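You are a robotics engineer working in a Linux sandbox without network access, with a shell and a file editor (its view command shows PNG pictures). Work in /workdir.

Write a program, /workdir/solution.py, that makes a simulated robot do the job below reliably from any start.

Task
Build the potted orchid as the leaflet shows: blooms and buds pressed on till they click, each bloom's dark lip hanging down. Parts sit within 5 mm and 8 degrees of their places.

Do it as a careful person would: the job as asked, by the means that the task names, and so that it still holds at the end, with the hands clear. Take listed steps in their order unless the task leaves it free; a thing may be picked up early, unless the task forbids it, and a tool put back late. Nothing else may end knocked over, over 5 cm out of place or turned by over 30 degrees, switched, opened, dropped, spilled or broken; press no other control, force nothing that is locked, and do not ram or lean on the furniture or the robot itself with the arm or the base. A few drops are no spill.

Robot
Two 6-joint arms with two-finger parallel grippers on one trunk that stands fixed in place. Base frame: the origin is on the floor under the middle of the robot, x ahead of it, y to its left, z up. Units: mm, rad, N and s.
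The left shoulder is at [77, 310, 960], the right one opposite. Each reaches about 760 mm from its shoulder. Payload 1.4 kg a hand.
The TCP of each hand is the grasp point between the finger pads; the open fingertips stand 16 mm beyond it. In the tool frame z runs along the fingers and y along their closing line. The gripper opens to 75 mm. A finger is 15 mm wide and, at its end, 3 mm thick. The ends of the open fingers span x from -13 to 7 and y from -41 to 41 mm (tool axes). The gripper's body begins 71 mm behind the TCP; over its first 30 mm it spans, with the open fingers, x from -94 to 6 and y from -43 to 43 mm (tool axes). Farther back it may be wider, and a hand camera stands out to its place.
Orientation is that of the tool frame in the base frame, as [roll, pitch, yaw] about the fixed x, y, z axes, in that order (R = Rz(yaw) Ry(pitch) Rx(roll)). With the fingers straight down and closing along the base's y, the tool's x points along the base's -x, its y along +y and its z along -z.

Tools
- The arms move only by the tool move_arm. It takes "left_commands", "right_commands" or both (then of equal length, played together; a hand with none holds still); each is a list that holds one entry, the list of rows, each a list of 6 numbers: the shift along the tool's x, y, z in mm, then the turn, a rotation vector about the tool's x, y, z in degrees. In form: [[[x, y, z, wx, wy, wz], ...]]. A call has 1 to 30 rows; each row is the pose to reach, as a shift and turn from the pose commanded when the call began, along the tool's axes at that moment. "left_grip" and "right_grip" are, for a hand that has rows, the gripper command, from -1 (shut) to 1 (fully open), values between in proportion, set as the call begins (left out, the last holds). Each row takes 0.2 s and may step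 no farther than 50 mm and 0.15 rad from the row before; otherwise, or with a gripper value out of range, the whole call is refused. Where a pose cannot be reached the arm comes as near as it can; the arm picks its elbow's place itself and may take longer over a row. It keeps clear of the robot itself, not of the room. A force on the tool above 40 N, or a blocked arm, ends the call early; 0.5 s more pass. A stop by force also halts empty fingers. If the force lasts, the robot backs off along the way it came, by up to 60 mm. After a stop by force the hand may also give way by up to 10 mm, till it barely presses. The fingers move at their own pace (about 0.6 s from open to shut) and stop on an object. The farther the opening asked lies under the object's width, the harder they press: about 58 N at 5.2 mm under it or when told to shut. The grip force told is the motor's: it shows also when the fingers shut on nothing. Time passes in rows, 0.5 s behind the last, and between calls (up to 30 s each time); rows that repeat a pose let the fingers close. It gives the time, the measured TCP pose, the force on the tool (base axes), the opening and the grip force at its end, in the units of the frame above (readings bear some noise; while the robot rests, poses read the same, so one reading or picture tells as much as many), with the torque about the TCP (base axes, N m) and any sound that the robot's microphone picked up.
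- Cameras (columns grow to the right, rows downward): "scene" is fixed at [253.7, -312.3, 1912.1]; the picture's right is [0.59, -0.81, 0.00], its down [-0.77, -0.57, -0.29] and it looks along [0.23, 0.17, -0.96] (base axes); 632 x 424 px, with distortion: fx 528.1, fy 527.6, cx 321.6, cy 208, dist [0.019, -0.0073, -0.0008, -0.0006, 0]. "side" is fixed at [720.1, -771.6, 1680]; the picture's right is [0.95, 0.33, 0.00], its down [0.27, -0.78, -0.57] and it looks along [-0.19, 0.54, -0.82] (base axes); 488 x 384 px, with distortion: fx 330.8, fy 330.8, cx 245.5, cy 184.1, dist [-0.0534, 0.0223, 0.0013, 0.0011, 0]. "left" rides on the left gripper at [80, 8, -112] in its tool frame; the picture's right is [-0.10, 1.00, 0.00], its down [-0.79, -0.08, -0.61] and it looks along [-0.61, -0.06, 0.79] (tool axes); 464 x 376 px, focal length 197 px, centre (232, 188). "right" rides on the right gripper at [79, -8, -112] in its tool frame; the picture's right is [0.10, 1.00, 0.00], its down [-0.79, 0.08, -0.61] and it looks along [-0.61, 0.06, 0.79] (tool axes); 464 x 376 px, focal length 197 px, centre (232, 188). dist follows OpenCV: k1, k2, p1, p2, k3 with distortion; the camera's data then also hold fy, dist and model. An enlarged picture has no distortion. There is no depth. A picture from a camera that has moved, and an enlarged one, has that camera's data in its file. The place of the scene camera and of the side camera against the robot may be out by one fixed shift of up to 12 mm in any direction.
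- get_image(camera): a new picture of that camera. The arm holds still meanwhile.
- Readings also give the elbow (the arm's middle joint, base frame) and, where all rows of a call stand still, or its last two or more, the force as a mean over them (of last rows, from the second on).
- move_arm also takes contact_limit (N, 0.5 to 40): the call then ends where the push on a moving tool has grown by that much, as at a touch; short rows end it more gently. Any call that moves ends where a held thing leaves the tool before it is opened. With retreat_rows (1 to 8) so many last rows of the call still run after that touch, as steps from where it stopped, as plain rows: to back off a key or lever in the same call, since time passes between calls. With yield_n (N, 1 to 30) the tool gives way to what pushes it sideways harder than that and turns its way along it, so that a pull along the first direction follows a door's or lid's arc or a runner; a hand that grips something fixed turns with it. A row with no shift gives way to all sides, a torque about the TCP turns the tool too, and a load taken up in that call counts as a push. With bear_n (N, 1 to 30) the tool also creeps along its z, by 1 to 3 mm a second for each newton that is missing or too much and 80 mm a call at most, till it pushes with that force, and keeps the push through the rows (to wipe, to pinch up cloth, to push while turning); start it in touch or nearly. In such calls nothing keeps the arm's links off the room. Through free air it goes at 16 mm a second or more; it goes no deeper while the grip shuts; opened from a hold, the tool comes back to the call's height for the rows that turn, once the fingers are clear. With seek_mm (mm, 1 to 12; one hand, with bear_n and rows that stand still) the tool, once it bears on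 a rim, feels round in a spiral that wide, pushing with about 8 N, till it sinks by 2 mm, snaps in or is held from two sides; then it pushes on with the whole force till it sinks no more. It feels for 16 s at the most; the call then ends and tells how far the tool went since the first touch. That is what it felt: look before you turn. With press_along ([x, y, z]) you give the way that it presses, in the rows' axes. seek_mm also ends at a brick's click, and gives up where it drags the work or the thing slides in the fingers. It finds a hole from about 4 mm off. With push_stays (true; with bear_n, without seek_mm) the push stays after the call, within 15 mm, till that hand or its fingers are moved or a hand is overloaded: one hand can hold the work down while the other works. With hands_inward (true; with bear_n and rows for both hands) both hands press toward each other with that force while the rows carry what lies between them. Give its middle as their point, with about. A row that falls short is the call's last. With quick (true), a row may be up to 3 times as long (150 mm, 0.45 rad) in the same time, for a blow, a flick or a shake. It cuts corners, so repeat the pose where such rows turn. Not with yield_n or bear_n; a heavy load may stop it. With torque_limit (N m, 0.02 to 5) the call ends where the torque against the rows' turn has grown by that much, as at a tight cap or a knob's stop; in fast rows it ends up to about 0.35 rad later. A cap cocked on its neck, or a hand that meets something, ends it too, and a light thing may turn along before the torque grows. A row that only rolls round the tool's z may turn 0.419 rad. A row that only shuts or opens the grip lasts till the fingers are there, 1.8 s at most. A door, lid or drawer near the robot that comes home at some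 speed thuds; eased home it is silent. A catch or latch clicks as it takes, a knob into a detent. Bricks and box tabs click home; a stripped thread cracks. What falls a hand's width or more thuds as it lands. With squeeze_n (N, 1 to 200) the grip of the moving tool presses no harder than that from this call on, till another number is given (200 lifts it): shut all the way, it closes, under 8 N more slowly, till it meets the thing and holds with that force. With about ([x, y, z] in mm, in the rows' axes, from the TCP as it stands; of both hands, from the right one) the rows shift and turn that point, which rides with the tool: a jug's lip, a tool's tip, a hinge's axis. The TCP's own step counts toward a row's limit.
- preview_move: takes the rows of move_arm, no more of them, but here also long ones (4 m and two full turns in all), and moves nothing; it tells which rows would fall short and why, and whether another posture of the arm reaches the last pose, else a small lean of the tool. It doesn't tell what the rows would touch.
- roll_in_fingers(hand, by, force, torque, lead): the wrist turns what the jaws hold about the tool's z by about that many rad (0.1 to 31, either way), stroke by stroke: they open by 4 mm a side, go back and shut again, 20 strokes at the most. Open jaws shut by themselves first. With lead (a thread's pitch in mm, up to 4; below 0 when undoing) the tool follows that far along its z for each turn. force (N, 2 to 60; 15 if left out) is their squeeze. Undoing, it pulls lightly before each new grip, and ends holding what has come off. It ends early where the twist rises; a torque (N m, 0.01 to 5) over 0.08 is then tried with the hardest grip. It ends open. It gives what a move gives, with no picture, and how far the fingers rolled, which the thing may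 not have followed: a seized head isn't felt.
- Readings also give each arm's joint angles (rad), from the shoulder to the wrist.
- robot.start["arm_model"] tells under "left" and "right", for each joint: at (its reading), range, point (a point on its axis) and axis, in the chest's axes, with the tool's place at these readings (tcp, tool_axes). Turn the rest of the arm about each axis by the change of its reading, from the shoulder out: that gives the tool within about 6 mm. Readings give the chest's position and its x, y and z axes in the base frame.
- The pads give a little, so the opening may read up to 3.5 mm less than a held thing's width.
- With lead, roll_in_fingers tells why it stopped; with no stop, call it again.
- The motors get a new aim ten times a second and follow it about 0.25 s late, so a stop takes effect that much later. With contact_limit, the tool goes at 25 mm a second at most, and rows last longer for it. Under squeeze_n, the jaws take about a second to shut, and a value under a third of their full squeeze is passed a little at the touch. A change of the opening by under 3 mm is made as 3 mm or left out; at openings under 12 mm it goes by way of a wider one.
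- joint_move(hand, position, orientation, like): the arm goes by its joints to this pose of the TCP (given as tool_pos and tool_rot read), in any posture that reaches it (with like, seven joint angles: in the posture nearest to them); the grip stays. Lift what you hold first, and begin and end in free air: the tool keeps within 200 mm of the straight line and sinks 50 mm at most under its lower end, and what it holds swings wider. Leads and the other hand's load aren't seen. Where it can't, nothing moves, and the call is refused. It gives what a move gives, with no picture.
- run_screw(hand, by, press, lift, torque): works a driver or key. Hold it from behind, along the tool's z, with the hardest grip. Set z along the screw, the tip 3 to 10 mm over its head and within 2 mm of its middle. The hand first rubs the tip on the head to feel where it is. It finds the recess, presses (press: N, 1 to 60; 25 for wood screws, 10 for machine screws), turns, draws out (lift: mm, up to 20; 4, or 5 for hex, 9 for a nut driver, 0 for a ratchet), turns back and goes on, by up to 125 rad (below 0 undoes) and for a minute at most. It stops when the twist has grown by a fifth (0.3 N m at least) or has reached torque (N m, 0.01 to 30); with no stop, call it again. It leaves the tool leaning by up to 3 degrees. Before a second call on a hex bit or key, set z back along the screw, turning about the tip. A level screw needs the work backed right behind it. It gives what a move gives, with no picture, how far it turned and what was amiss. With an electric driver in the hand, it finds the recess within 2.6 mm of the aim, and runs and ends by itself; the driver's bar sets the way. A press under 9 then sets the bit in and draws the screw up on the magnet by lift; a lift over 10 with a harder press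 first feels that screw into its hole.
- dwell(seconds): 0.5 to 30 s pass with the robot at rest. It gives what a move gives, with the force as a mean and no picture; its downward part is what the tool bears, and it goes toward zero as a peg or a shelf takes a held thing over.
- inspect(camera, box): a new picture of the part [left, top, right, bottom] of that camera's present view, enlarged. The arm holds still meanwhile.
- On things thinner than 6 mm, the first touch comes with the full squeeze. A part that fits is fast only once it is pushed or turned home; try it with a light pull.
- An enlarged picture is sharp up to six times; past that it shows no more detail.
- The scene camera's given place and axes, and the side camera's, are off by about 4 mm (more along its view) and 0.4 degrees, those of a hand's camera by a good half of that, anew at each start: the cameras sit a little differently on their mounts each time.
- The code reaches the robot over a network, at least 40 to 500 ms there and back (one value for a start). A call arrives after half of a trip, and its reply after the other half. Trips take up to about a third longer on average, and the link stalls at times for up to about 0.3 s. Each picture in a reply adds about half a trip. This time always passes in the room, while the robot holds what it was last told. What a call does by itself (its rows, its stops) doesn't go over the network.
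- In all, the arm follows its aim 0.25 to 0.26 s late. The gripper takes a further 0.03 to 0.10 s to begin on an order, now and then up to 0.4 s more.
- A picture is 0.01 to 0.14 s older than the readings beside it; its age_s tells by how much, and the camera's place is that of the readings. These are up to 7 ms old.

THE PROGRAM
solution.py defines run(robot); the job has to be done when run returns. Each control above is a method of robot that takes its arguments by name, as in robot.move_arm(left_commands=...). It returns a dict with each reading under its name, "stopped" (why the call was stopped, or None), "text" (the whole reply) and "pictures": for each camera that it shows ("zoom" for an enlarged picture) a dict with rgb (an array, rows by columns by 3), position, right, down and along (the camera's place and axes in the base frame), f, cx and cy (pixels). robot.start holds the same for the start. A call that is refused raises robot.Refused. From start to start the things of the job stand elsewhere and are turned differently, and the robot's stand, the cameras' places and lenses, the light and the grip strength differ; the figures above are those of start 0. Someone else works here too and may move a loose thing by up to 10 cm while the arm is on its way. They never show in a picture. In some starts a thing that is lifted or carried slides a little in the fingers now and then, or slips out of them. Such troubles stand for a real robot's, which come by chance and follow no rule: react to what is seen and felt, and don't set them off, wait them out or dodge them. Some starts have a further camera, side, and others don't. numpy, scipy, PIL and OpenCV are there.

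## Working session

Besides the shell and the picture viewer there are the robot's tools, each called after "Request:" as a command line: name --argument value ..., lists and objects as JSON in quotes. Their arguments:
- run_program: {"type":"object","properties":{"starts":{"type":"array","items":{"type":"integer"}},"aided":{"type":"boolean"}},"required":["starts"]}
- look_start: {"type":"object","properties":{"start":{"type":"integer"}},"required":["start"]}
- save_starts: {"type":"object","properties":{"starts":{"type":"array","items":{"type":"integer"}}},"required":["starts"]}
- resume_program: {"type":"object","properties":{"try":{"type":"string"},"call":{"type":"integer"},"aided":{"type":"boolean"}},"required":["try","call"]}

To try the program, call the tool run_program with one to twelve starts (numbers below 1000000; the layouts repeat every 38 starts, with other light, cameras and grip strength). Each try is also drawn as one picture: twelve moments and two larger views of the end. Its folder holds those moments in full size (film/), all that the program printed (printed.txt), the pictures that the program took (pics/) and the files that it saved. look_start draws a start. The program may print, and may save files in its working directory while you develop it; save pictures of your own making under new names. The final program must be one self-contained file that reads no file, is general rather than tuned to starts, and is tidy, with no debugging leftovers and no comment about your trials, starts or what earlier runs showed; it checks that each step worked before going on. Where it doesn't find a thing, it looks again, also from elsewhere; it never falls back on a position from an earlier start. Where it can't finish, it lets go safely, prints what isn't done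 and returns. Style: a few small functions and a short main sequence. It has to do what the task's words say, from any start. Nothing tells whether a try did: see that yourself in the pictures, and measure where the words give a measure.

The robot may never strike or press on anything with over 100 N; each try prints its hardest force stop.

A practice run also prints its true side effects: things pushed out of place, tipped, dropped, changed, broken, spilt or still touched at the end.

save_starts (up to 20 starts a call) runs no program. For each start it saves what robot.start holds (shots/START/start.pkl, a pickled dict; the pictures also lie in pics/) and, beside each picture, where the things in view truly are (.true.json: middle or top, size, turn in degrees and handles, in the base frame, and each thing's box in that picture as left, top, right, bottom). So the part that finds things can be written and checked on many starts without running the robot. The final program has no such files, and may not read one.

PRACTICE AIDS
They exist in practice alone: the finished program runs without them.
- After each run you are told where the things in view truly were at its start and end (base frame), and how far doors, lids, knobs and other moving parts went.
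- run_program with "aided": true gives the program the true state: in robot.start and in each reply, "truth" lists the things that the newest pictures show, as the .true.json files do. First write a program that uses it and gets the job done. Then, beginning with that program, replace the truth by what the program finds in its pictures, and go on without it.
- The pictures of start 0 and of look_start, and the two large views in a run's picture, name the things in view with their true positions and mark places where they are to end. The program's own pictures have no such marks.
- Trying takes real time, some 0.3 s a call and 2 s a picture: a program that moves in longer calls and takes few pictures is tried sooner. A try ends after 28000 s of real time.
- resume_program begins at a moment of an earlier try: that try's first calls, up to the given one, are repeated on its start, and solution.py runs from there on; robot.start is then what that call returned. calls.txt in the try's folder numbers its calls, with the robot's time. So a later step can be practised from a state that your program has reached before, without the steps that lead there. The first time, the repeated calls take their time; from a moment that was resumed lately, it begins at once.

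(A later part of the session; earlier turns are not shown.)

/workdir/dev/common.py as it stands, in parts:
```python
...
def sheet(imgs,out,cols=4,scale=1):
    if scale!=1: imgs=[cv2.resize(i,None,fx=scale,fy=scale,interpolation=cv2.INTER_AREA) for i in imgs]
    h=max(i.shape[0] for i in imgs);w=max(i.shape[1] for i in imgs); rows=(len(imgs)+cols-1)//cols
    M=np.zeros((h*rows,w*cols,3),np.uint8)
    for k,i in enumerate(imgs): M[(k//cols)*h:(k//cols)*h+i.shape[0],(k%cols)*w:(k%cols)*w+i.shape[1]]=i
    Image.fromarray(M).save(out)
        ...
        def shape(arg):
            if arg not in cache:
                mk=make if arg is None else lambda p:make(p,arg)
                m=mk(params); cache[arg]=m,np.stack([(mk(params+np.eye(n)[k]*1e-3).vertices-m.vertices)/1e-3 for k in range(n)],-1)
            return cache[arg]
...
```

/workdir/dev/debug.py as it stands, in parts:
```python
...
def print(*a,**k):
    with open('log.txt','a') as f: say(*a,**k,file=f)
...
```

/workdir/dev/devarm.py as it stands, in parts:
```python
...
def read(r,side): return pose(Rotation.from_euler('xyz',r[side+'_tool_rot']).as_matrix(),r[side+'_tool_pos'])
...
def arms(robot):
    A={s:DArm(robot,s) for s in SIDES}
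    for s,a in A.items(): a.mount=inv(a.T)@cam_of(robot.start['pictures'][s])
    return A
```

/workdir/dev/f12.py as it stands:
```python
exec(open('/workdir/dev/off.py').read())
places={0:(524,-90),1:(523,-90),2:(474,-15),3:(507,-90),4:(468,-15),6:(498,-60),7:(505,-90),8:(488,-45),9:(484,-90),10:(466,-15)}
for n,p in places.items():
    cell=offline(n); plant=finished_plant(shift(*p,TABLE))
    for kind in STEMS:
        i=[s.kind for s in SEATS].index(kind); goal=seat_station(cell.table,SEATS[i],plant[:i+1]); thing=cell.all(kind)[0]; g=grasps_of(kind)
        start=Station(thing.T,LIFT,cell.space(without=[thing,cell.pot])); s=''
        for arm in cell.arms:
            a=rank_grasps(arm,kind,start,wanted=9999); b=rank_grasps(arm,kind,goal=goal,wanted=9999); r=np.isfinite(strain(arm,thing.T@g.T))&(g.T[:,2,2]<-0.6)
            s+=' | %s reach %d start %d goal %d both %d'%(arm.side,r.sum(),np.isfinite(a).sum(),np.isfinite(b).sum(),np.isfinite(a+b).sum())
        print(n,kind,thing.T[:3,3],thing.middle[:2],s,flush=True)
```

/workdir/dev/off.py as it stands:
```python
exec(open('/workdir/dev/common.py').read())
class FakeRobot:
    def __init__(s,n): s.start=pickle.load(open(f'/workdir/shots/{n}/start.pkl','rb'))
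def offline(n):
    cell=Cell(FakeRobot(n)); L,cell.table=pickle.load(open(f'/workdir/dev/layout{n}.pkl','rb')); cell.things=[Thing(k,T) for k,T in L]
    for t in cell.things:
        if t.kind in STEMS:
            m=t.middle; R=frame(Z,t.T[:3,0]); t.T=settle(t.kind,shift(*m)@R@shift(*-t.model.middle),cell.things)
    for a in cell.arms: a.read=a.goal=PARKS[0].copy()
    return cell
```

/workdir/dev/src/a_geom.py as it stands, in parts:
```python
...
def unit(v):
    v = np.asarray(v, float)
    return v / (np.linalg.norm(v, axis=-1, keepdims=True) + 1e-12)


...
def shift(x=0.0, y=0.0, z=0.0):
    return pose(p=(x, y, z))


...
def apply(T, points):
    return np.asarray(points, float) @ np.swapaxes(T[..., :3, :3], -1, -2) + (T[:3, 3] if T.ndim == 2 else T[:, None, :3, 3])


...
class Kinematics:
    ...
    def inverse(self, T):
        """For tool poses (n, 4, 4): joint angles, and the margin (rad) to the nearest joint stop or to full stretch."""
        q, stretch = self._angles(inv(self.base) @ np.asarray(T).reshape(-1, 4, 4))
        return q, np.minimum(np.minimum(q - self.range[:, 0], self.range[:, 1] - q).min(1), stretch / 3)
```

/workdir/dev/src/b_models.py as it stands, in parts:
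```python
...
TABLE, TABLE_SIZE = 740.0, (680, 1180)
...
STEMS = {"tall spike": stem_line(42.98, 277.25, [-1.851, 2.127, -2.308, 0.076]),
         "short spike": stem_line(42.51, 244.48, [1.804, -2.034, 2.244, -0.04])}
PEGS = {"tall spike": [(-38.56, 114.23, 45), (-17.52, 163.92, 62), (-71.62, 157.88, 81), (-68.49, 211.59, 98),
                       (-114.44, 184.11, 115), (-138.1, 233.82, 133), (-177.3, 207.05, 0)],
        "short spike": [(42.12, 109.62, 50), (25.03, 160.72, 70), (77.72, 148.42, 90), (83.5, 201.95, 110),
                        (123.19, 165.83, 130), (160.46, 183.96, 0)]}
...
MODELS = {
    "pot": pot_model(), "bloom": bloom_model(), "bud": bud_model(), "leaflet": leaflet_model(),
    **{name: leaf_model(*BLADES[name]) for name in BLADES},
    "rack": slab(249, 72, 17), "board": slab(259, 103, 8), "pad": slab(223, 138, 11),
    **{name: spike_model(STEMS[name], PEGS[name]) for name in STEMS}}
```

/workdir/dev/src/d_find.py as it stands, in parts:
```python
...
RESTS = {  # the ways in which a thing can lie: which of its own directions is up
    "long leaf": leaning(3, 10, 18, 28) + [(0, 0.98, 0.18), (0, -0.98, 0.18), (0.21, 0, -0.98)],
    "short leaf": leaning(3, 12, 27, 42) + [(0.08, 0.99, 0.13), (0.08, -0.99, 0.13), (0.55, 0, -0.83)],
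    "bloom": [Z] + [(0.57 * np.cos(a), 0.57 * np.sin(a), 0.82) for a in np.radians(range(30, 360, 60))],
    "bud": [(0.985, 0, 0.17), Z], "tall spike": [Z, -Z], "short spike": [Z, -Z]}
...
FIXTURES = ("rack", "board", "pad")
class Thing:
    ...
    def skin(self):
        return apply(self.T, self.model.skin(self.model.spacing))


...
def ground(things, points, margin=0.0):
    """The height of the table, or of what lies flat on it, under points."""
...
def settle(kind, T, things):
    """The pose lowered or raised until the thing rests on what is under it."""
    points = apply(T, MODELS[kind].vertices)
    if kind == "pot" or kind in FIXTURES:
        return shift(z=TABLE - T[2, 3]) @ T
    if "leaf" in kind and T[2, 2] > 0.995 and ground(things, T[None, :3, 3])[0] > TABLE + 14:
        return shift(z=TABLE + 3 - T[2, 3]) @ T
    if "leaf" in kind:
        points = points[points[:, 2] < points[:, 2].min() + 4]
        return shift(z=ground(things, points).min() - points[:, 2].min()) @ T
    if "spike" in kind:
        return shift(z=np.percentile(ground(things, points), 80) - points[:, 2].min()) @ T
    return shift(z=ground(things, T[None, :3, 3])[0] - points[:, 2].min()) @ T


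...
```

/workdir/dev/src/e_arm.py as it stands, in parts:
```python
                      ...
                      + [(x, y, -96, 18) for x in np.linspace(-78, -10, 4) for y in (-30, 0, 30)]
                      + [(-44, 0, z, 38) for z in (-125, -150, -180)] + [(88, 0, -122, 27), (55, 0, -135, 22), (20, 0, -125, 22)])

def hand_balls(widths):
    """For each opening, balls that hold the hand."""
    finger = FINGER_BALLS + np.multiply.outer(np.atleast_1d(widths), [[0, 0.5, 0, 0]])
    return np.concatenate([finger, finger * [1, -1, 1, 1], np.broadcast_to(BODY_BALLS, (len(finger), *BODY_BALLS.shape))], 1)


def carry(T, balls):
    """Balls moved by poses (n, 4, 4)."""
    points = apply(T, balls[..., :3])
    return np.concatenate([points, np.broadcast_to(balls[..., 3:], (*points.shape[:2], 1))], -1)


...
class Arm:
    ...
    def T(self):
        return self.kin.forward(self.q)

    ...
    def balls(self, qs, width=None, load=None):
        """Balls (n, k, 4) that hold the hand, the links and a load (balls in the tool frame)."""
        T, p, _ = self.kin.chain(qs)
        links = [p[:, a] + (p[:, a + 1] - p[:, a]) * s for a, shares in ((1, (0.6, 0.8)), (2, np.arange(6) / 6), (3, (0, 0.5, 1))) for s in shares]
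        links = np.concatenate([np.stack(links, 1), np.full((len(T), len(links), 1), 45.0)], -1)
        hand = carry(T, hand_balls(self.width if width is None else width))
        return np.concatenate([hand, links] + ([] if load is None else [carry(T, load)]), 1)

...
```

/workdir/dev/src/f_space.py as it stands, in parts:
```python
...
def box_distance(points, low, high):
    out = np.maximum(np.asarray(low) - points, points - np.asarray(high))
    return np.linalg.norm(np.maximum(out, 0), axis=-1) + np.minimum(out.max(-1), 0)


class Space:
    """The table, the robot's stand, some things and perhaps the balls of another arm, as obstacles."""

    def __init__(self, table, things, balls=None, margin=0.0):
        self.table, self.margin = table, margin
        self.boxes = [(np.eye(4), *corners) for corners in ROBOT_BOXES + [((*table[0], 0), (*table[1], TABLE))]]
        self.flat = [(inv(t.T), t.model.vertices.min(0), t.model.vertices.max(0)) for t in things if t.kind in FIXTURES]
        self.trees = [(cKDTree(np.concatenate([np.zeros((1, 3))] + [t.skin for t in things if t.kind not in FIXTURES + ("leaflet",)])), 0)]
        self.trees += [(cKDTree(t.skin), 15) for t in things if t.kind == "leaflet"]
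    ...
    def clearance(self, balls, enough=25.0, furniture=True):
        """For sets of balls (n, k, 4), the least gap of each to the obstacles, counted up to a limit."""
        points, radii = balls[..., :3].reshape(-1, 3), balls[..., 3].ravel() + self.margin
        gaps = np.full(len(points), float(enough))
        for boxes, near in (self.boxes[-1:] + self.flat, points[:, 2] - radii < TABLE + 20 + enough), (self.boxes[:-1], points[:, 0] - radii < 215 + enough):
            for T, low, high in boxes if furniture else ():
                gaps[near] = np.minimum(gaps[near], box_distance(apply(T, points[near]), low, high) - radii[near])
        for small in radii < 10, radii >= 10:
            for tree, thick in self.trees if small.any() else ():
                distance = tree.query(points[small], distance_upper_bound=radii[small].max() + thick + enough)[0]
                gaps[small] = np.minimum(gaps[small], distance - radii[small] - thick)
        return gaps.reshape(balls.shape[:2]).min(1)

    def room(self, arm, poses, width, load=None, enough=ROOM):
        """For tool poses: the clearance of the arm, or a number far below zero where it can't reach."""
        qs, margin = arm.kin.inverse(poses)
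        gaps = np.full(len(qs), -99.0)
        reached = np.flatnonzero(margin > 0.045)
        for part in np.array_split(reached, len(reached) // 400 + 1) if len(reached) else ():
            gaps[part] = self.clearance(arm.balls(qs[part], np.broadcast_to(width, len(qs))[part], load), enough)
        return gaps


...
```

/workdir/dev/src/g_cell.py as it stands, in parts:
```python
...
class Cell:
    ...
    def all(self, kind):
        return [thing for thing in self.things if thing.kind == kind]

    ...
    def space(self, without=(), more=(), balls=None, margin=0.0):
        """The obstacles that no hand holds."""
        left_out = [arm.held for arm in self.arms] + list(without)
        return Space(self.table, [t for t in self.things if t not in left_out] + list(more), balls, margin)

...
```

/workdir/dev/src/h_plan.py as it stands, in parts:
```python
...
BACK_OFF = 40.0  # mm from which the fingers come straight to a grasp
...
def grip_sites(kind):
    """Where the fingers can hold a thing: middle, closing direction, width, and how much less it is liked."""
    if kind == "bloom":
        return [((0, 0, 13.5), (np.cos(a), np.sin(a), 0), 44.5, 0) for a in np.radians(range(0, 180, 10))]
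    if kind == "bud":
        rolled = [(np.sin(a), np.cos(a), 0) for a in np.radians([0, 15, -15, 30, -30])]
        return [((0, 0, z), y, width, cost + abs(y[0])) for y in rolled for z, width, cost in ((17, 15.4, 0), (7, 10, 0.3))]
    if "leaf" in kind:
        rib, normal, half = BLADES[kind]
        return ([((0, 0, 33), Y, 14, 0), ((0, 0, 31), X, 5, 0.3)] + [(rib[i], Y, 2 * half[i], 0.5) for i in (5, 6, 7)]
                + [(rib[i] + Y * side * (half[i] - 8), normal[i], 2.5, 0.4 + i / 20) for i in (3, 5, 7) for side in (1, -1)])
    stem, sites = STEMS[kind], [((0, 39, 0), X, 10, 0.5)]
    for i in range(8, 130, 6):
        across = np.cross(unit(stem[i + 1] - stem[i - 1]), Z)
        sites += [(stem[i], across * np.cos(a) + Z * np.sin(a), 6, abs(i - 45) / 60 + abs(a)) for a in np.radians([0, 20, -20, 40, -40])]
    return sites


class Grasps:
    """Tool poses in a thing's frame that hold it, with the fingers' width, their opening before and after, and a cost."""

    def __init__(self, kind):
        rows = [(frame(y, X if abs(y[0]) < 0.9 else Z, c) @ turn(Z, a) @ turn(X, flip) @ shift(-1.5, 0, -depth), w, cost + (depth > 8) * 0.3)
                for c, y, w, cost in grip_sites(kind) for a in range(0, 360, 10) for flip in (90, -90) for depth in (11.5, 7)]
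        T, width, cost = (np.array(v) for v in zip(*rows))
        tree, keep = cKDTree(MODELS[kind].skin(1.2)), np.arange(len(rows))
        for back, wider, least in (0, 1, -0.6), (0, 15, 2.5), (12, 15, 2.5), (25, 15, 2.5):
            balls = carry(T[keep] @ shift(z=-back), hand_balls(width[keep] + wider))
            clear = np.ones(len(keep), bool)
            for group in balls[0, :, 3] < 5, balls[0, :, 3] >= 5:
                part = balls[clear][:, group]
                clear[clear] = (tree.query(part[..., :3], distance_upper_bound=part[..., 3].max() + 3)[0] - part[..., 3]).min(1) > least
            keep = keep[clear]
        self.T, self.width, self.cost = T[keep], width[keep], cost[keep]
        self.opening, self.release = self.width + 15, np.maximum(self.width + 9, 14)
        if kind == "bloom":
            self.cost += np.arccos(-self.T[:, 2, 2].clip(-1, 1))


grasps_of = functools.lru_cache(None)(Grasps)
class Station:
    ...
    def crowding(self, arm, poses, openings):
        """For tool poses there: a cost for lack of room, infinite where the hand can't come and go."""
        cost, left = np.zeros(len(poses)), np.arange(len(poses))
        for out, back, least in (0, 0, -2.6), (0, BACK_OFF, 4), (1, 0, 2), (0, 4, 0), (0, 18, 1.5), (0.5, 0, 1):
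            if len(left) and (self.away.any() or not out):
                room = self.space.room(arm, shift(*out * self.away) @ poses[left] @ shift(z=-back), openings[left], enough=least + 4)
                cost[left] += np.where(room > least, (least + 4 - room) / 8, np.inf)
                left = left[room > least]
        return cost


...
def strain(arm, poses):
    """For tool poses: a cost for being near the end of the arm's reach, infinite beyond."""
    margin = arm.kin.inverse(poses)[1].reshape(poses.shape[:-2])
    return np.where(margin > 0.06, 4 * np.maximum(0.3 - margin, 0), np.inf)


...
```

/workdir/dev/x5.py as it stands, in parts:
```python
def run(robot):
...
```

View /tmp/m.png

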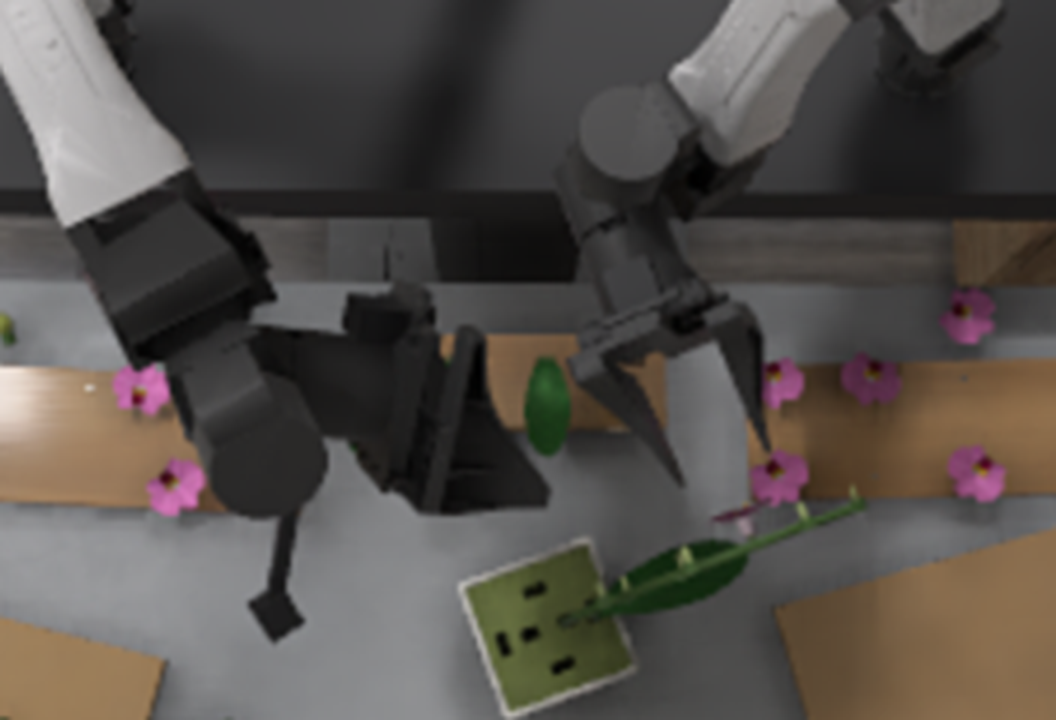

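```bash
cd /workdir; python - <<'EOF'
p='dev/src/e_arm.py'; s=open(p).read()
s=s.replace("[(88, 0, -122, 27), (55, 0, -135, 22), (20, 0, -125, 22)])","[(88, y, -122, 17) for y in (-8, 8)]\n                      + [(x, 0, -126, 16) for x in (5, 32, 59)])")
open(p,'w').write(s)
p='dev/src/h_plan.py'; s=open(p).read()
s=s.replace("for a in range(0, 360, 10) for flip in (90, -90)","for a in range(0, 360, 6) for flip in (90, -90)")
s=s.replace("for a in np.radians([0, 20, -20, 40, -40])]","for a in np.radians(range(-54, 55, 18))]")
s=s.replace("for i in range(8, 130, 6):","for i in range(8, 156, 7):")
s=s.replace("(0, BACK_OFF, 4), (1, 0, 2), (0, 4, 0)","(0, BACK_OFF, 4), (1, 0, 2), (0, 4, 0)")
s=s.replace("np.where(margin > 0.06, 4","np.where(margin > 0.05, 4")
s=s.replace('''        tree, keep = cKDTree(MODELS[kind].skin(1.2)), np.arange(len(rows))
''','''        tree, keep = cKDTree(MODELS[kind].skin(1.2)), np.flatnonzero((np.abs(T[:, 2, 2]) > 0.35) | (kind not in STEMS))
''')
open(p,'w').write(s)
EOF
python - <<'EOF'
exec(open('/workdir/dev/off.py').read())
import resource
for k in RESTS: t=time.time(); print(k,len(grasps_of(k).T),round(time.time()-t,1),resource.getrusage(0).ru_maxrss//1000)
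EOF
time python dev/f12.py
```

```text
long leaf 1425 1.3 143
short leaf 1287 1.0 160
bloom 4320 1.3 211
bud 1573 0.5 211
tall spike 5727 7.1 537
short spike 6046 7.9 553
0 tall spike [604.48  90.74 754.05] [619.28 238.57]  | left reach 271 start 36 goal 387 both 2 | right reach 0 start 0 goal 439 both 0
0 short spike [ 693.86 -543.43  754.05] [ 748.5  -424.61]  | left reach 0 start 0 goal 196 both 0 | right reach 259 start 0 goal 482 both 0
1 tall spike [631.56 182.63 754.05] [711.05 308.14]  | left reach 76 start 33 goal 391 both 0 | right reach 0 start 0 goal 440 both 0
1 short spike [ 599.38 -156.64  754.05] [ 625.48 -284.79]  | left reach 0 start 0 goal 196 both 0 | right reach 259 start 49 goal 483 both 1
2 tall spike [629.28 185.15 754.05] [628.57 333.71]  | left reach 263 start 49 goal 501 both 0 | right reach 0 start 0 goal 420 both 0
2 short spike [ 431.92 -241.41  754.05] [ 513.4 -343.7]  | left reach 0 start 0 goal 282 both 0 | right reach 531 start 99 goal 462 both 4
3 tall spike [554.38 102.19 754.05] [567.48 250.18]  | left reach 469 start 96 goal 398 both 12 | right reach 3 start 0 goal 429 both 0
3 short spike [ 554.44 -196.87  754.05] [ 565.46 -327.19]  | left reach 0 start 0 goal 206 both 0 | right reach 441 start 138 goal 469 both 1
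4 tall spike [596.55 351.63 743.05] [729.99 416.93]  | left reach 140 start 0 goal 512 both 0 | right reach 0 start 0 goal 422 both 0
4 short spike [517.32 -95.51 754.05] [ 563.39 -217.91]  | left reach 27 start 41 goal 286 both 0 | right reach 417 start 162 goal 462 both 0
6 tall spike [564.89 103.98 754.05] [578.11 251.95]  | left reach 444 start 97 goal 477 both 6 | right reach 0 start 2 goal 436 both 0
6 short spike [ 675.77 -450.7   754.05] [ 570.17 -373.55]  | left reach 0 start 0 goal 245 both 0 | right reach 638 start 375 goal 463 both 211
7 tall spike [579.04 187.31 754.05] [602.61 333.99]  | left reach 335 start 80 goal 400 both 0 | right reach 0 start 0 goal 431 both 0
7 short spike [ 532.09 -305.25  754.05] [ 453.55 -409.81]  | left reach 0 start 0 goal 207 both 0 | right reach 897 start 368 goal 468 both 136
8 tall spike [554.69 217.88 754.05] [645.96 335.1 ]  | left reach 259 start 117 goal 502 both 0 | right reach 0 start 0 goal 425 both 0
8 short spike [ 585.43 -220.4   754.05] [ 577.43 -350.94]  | left reach 0 start 0 goal 262 both 0 | right reach 421 start 128 goal 458 both 2
9 tall spike [476.86 120.09 754.05] [461.36 267.85]  | left reach 855 start 317 goal 414 both 52 | right reach 50 start 28 goal 421 both 0
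9 short spike [ 448.02 -285.97  754.05] [ 542.34 -376.56]  | left reach 0 start 0 goal 215 both 0 | right reach 492 start 100 goal 451 both 0
10 tall spike [660.06 282.09 754.05] [629.63 427.51]  | left reach 209 start 160 goal 514 both 2 | right reach 0 start 0 goal 422 both 0
10 short spike [ 429.36 -102.84  754.05] [ 477.62 -224.39]  | left reach 139 start 73 goal 288 both 0 | right reach 766 start 288 goal 462 both 24
real	0m52.648s
user	0m49.721s
sys	0m0.979s
```

```bash
cd /workdir; cat > dev/f13.py <<'EOF'
exec(open('/workdir/dev/off.py').read())
imgs=[]
for n,kind,a in ((0,'short spike',1),(4,'tall spike',0)):
    cell=offline(n); thing=cell.all(kind)[0]; g=grasps_of(kind); arm=cell.arms[a]; sp=cell.space(without=[thing])
    P=thing.T@g.T; r=np.flatnonzero(np.isfinite(strain(arm,P))&(P[:,2,2]<-0.4)); B=arm.balls(arm.kin.inverse(P[r])[0],g.opening[r])
    c=np.array([sp.clearance(B[:,s],20) for s in (np.s_[:108],np.s_[108:162],np.s_[162:170],np.s_[170:])]).T
    for k in np.argsort(-c.min(1))[:8]: print(n,P[r[k]][:3,3],'z',P[r[k]][:3,2],'y',P[r[k]][:3,1],c[k])
    img=np.full((500,700,3),255,np.uint8)
    for t in cell.things:
        for p in t.skin: cv2.circle(img,(int(350-p[1]/2),int(500-p[0]/2)),1,(200,150,80) if t.kind in FIXTURES else (0,100,0),-1) if t.kind in FIXTURES else 0
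    for t in cell.things:
        for p in t.skin: cv2.circle(img,(int(350-p[1]/2),int(500-p[0]/2)),0,(0,100,0),-1) if t.kind not in FIXTURES else 0
    for y in (300,-300): cv2.circle(img,(int(350-y/2),470),345,(255,0,0))
    imgs.append(img)
sheet(imgs,'/tmp/m.png',2)
EOF
python dev/f13.py
```

```text
0 [ 677.68 -484.06  763.13] z [ 0.33 -0.62 -0.71] y [0.94 0.15 0.31] [-6.12 20.   20.   20.  ]
0 [ 677.75 -483.07  762.43] z [ 0.32 -0.7  -0.64] y [0.94 0.15 0.31] [-6.2  20.    7.36 20.  ]
0 [ 723.49 -358.2   762.1 ] z [ 0.71  0.36 -0.6 ] y [-0.63  0.71 -0.31] [-6.27 20.   11.57 20.  ]
0 [ 723.03 -358.95  761.26] z [ 0.74  0.42 -0.52] y [-0.63  0.71 -0.31] [-6.29 20.   -4.24 20.  ]
0 [ 676.57 -456.1   759.68] z [ 0.58 -0.07 -0.81] y [-0.81  0.07 -0.59] [-6.55 20.   20.   20.  ]
0 [ 678.   -445.17  759.68] z [ 0.58 -0.12 -0.81] y [-0.8   0.12 -0.59] [-6.56 20.   20.   20.  ]
0 [ 677.35 -489.33  759.72] z [ 0.58  0.1  -0.81] y [-0.8  -0.13 -0.59] [-6.56 20.   20.   20.  ]
0 [ 675.96 -467.02  759.67] z [ 0.59 -0.04 -0.81] y [-0.81  0.01 -0.59] [-6.57 20.   20.   20.  ]
4 [728.61 349.06 751.86] z [ 0.69  0.27 -0.67] y [-0.37  0.93 -0.  ] [-2.6  20.    0.09 20.  ]
4 [626.61 346.05 751.02] z [ 0.8  -0.15 -0.59] y [ 0.18  0.98 -0.  ] [-6.91 20.   -5.44 20.  ]
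4 [644.05 342.25 751.02] z [ 0.8  -0.12 -0.59] y [ 0.15  0.99 -0.  ] [-6.91 20.   -5.44 20.  ]
4 [656.03 340.24 751.02] z [ 0.81 -0.05 -0.59] y [ 0.06  1.   -0.  ] [-6.92 20.   -5.45 20.  ]
4 [668.14 339.32 751.02] z [ 0.81  0.02 -0.59] y [-0.02  1.   -0.  ] [-6.92 20.   -5.45 20.  ]
4 [680.28 339.42 751.02] z [ 0.8   0.08 -0.59] y [-0.1   0.99 -0.  ] [-6.93 20.   -5.46 20.  ]
4 [692.38 340.46 751.02] z [ 0.8   0.14 -0.59] y [-0.17  0.99 -0.  ] [-6.93 20.   -5.46 20.  ]
4 [631.64 345.12 754.17] z [ 0.4  -0.07 -0.91] y [ 0.18  0.98 -0.  ] [-6.96 20.   20.   20.  ]
```

View /tmp/m.png

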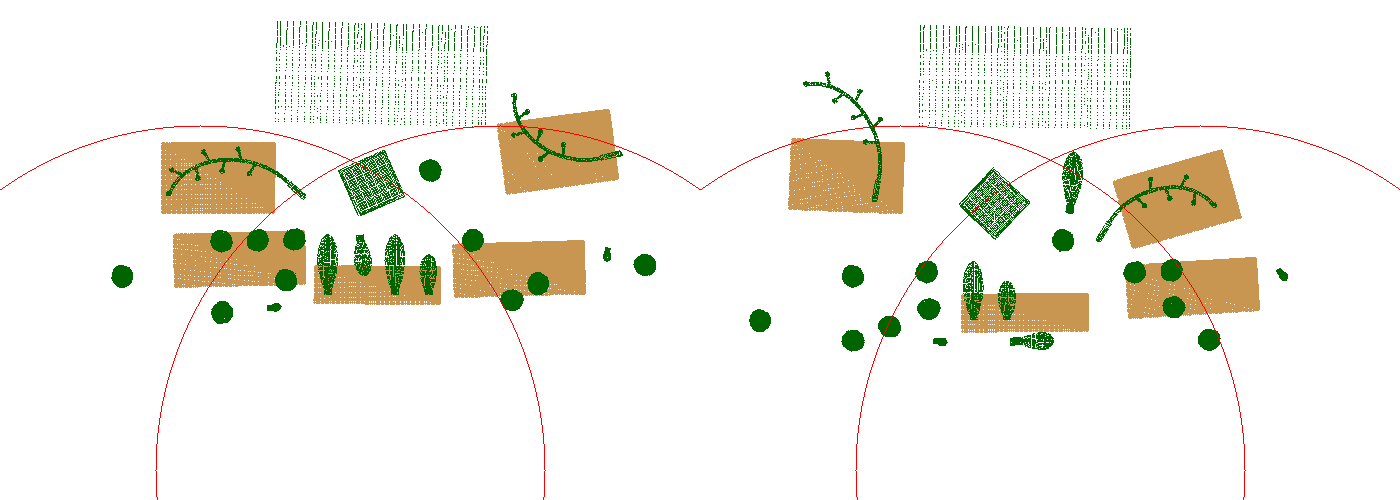

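```bash
cd /workdir; python - <<'EOF'
p='dev/src/h_plan.py'; s=open(p).read()
old=s[s.index("    stem, sites = STEMS[kind]"):s.index("class Grasps:")]
new='''    stem, sites = STEMS[kind], [((0, 39, 0), X, 10, 0.5)]
    for i in range(8, 130, 8):
        across = np.cross(unit(stem[i + 1] - stem[i - 1]), Z)
        sites += [(stem[i], across * np.cos(a) + Z * np.sin(a), 6, abs(i - 45) / 60 + abs(a)) for a in np.radians([0, 20, -20, 40, -40])]
    return sites + [((x, y, 2), (np.cos(a), np.sin(a), 0), 9.5, np.hypot(x, y) / 150)
                    for x, y, _ in PEGS[kind] for a in np.radians(range(0, 180, 15))]


'''
s=s.replace(old,new)
old=s[s.index("        tree, keep = cKDTree(MODELS[kind].skin(1.2))"):s.index("        self.T, self.width, self.cost =")]
new='''        tree, keep = cKDTree(MODELS[kind].skin(1.2)), np.flatnonzero((np.abs(T[:, 2, 2]) > 0.45) | (kind not in STEMS))
        for back, wider, least in (0, 1, -0.6), (0, 15, 2.5), (12, 15, 2.5), (25, 15, 2.5):
            parts = np.array_split(keep, len(keep) // 1000 + 1)
            keep = np.concatenate([k[gap_to(tree, carry(T[k] @ shift(z=-back), hand_balls(width[k] + wider)), 3).min(1) > least] for k in parts])
'''
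s=s.replace(old,new)
open(p,'w').write(s)
p='dev/src/f_space.py'; s=open(p).read()
s=s.replace('''class Space:''','''def gap_to(tree, balls, enough):
    """The gap between each ball and some points, counted up to a limit."""
    gaps = np.full(balls.shape[:-1], float(enough))
    for group in balls[..., 3] < 10, balls[..., 3] >= 10:
        part = balls[group]
        gaps[group] = tree.query(part[:, :3], distance_upper_bound=part[:, 3].max(initial=0) + enough)[0] - part[:, 3]
    return np.minimum(gaps, enough)


class Space:''')
old=s[s.index("        points, radii = balls[..., :3].reshape(-1, 3)"):s.index("    def room(")]
new='''        balls = balls + [0, 0, 0, self.margin]
        gaps = np.min([gap_to(tree, balls, enough + thick) - thick for tree, thick in self.trees], 0)
        low, back = balls[..., 2] - balls[..., 3] < TABLE + 20 + enough, balls[..., 0] - balls[..., 3] < 215 + enough
        for boxes, near in ((self.boxes[-1:] + self.flat, low), (self.boxes[:-1], back)) if furniture else ():
            for T, *corners in boxes:
                gaps[near] = np.minimum(gaps[near], box_distance(apply(T, balls[near, :3]), *corners) - balls[near, 3])
        return gaps.min(1)

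'''
s=s.replace(old,new); open(p,'w').write(s)
p='dev/src/d_find.py'; s=open(p).read()
s=s.replace("shift(z=np.percentile(ground(things, points), 80) - points[:, 2].min())","shift(z=ground(things, points).max() - points[:, 2].min())")
open(p,'w').write(s)
EOF
python - <<'EOF'
exec(open('/workdir/dev/off.py').read())
import resource
for k in RESTS: t=time.time(); print(k,len(grasps_of(k).T),(grasps_of(k).width==9.5).sum(),round(time.time()-t,1),resource.getrusage(0).ru_maxrss//1000)
EOF
time python dev/f12.py
```

```text
long leaf 1425 0 1.1 120
short leaf 1287 0 0.9 120
bloom 4320 0 1.1 121
bud 1573 0 0.5 121
tall spike 6838 3831 8.8 156
short spike 6367 3264 8.1 156
0 tall spike [604.48  90.74 754.05] [619.28 238.57]  | left reach 409 start 149 goal 813 both 27 | right reach 0 start 0 goal 867 both 0
0 short spike [ 693.86 -543.43  754.05] [ 748.5  -424.61]  | left reach 0 start 0 goal 528 both 0 | right reach 256 start 30 goal 434 both 0
1 tall spike [631.56 182.63 754.05] [711.05 308.14]  | left reach 69 start 38 goal 813 both 0 | right reach 0 start 0 goal 866 both 0
1 short spike [ 599.38 -156.64  754.05] [ 625.48 -284.79]  | left reach 0 start 0 goal 526 both 0 | right reach 368 start 154 goal 434 both 7
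2 tall spike [629.28 185.15 754.05] [628.57 333.71]  | left reach 368 start 161 goal 794 both 13 | right reach 0 start 0 goal 830 both 0
2 short spike [ 431.92 -241.41  754.05] [ 513.4 -343.7]  | left reach 3 start 0 goal 590 both 0 | right reach 995 start 441 goal 433 both 6
3 tall spike [554.38 102.19 754.05] [567.48 250.18]  | left reach 707 start 305 goal 786 both 64 | right reach 3 start 0 goal 830 both 0
3 short spike [ 554.44 -196.87  754.05] [ 565.46 -327.19]  | left reach 0 start 0 goal 546 both 0 | right reach 703 start 315 goal 414 both 17
4 tall spike [596.55 351.63 754.05] [729.99 416.93]  | left reach 108 start 21 goal 784 both 0 | right reach 0 start 0 goal 828 both 0
4 short spike [517.32 -95.51 754.05] [ 563.39 -217.91]  | left reach 25 start 33 goal 581 both 0 | right reach 665 start 332 goal 435 both 17
6 tall spike [564.89 103.98 754.05] [578.11 251.95]  | left reach 649 start 270 goal 794 both 52 | right reach 0 start 0 goal 842 both 0
6 short spike [ 675.77 -450.7   754.05] [ 570.17 -373.55]  | left reach 0 start 0 goal 577 both 0 | right reach 1121 start 753 goal 412 both 105
7 tall spike [579.04 187.31 754.05] [602.61 333.99]  | left reach 484 start 221 goal 785 both 18 | right reach 0 start 0 goal 825 both 0
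7 short spike [ 532.09 -305.25  754.05] [ 453.55 -409.81]  | left reach 0 start 0 goal 548 both 0 | right reach 1272 start 747 goal 411 both 127
8 tall spike [554.69 217.88 754.05] [645.96 335.1 ]  | left reach 251 start 84 goal 805 both 0 | right reach 0 start 0 goal 838 both 0
8 short spike [ 585.43 -220.4   754.05] [ 577.43 -350.94]  | left reach 0 start 0 goal 598 both 0 | right reach 652 start 311 goal 416 both 18
9 tall spike [476.86 120.09 754.05] [461.36 267.85]  | left reach 1357 start 696 goal 766 both 198 | right reach 38 start 24 goal 807 both 0
9 short spike [ 448.02 -285.97  754.05] [ 542.34 -376.56]  | left reach 0 start 0 goal 565 both 0 | right reach 855 start 353 goal 388 both 0
10 tall spike [660.06 282.09 754.05] [629.63 427.51]  | left reach 287 start 166 goal 777 both 17 | right reach 0 start 0 goal 831 both 0
10 short spike [ 429.36 -102.84  754.05] [ 477.62 -224.39]  | left reach 118 start 63 goal 578 both 0 | right reach 1141 start 573 goal 432 both 53
real	1m5.602s
user	1m3.445s
sys	0m0.495s
```

```bash
cd /workdir
git -C /workdir status 2>&1 | head -2; grep -n "def \|^class " dev/src/h_plan.py dev/src/g_cell.py | cut -c1-150
```

```text
bash: line 255: git: command not found
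dev/src/h_plan.py:5:class Seat:
dev/src/h_plan.py:8:    def __init__(self, kind, base, T, depth, slack):
dev/src/h_plan.py:12:    def offset(self, thing, base):
dev/src/h_plan.py:19:def leaflet_steps():
dev/src/h_plan.py:34:def finished_plant(T):
dev/src/h_plan.py:51:def grip_sites(kind):
dev/src/h_plan.py:70:class Grasps:
dev/src/h_plan.py:73:    def __init__(self, kind):
dev/src/h_plan.py:90:class Station:
dev/src/h_plan.py:93:    def __init__(self, poses, away, space):
dev/src/h_plan.py:96:    def crowding(self, arm, poses, openings):
dev/src/h_plan.py:107:def seat_station(table, seat, plant):
dev/src/h_plan.py:113:def strain(arm, poses):
dev/src/h_plan.py:119:def rank(arm, cost, stops, wanted=1):
dev/src/h_plan.py:134:def rank_grasps(arm, kind, start=None, goal=None, wanted=1):
dev/src/h_plan.py:143:def cheapest(arms, costs):
dev/src/h_plan.py:149:def best_grasp(cell, thing, goal, arms=None):
dev/src/h_plan.py:154:def best_pose(cell, poses, cost, opening, space):
dev/src/h_plan.py:162:def resting_places(cell, thing, shunned, rng):
dev/src/h_plan.py:179:def handiness(arm, places, kind, costs, rng):
dev/src/h_plan.py:190:def find_stopover(cell, thing, goal, shunned=np.zeros((0, 3)), future=()):
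dev/src/h_plan.py:211:def pinch_poses(kind):
dev/src/h_plan.py:219:def clear_pinches(table, kind, T, rest):
dev/src/h_plan.py:229:def pot_path(start, end):
dev/src/h_plan.py:236:def pot_track(start, end):
dev/src/h_plan.py:242:def in_track(thing, track):
dev/src/h_plan.py:246:def choose_pot_place(cell):
dev/src/h_plan.py:254:    def reach(x, y, yaw):
dev/src/h_plan.py:258:    def merit(x, y, yaw):
dev/src/g_cell.py:10:class Cell:
dev/src/g_cell.py:13:    def __init__(self, robot):
dev/src/g_cell.py:20:    def all(self, kind):
dev/src/g_cell.py:24:    def pot(self):
dev/src/g_cell.py:27:    def other(self, arm):
dev/src/g_cell.py:30:    def space(self, without=(), more=(), balls=None, margin=0.0):
dev/src/g_cell.py:35:    def around(self, arm, margin=0.0, *coming):
dev/src/g_cell.py:40:    def go(self, arm, q, margin=0.0, yields=True):
dev/src/g_cell.py:55:    def park(self, arm, which=0):
dev/src/g_cell.py:59:    def photo(self, arm, point, radius):
dev/src/g_cell.py:77:    def masked(self, view, thing):
dev/src/g_cell.py:86:    def estimate(self, thing, views, mm, degrees, T=None):
dev/src/g_cell.py:90:    def survey(self):
dev/src/g_cell.py:101:    def viewpoints(self, arm, point, ahead, space, room=ROOM):
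dev/src/g_cell.py:110:def solve_calibration(cell, sightings, fingers, seen):
dev/src/g_cell.py:115:    def adopt(p):
dev/src/g_cell.py:122:    def misses(p):
dev/src/g_cell.py:137:def in_camera(estimate):
dev/src/g_cell.py:142:def sight_pot(cell, arm, doubt):
dev/src/g_cell.py:151:def sight_fingers(cell, arm):
dev/src/g_cell.py:169:def calibrate(cell):
dev/src/g_cell.py:193:def take_stock(cell):
```

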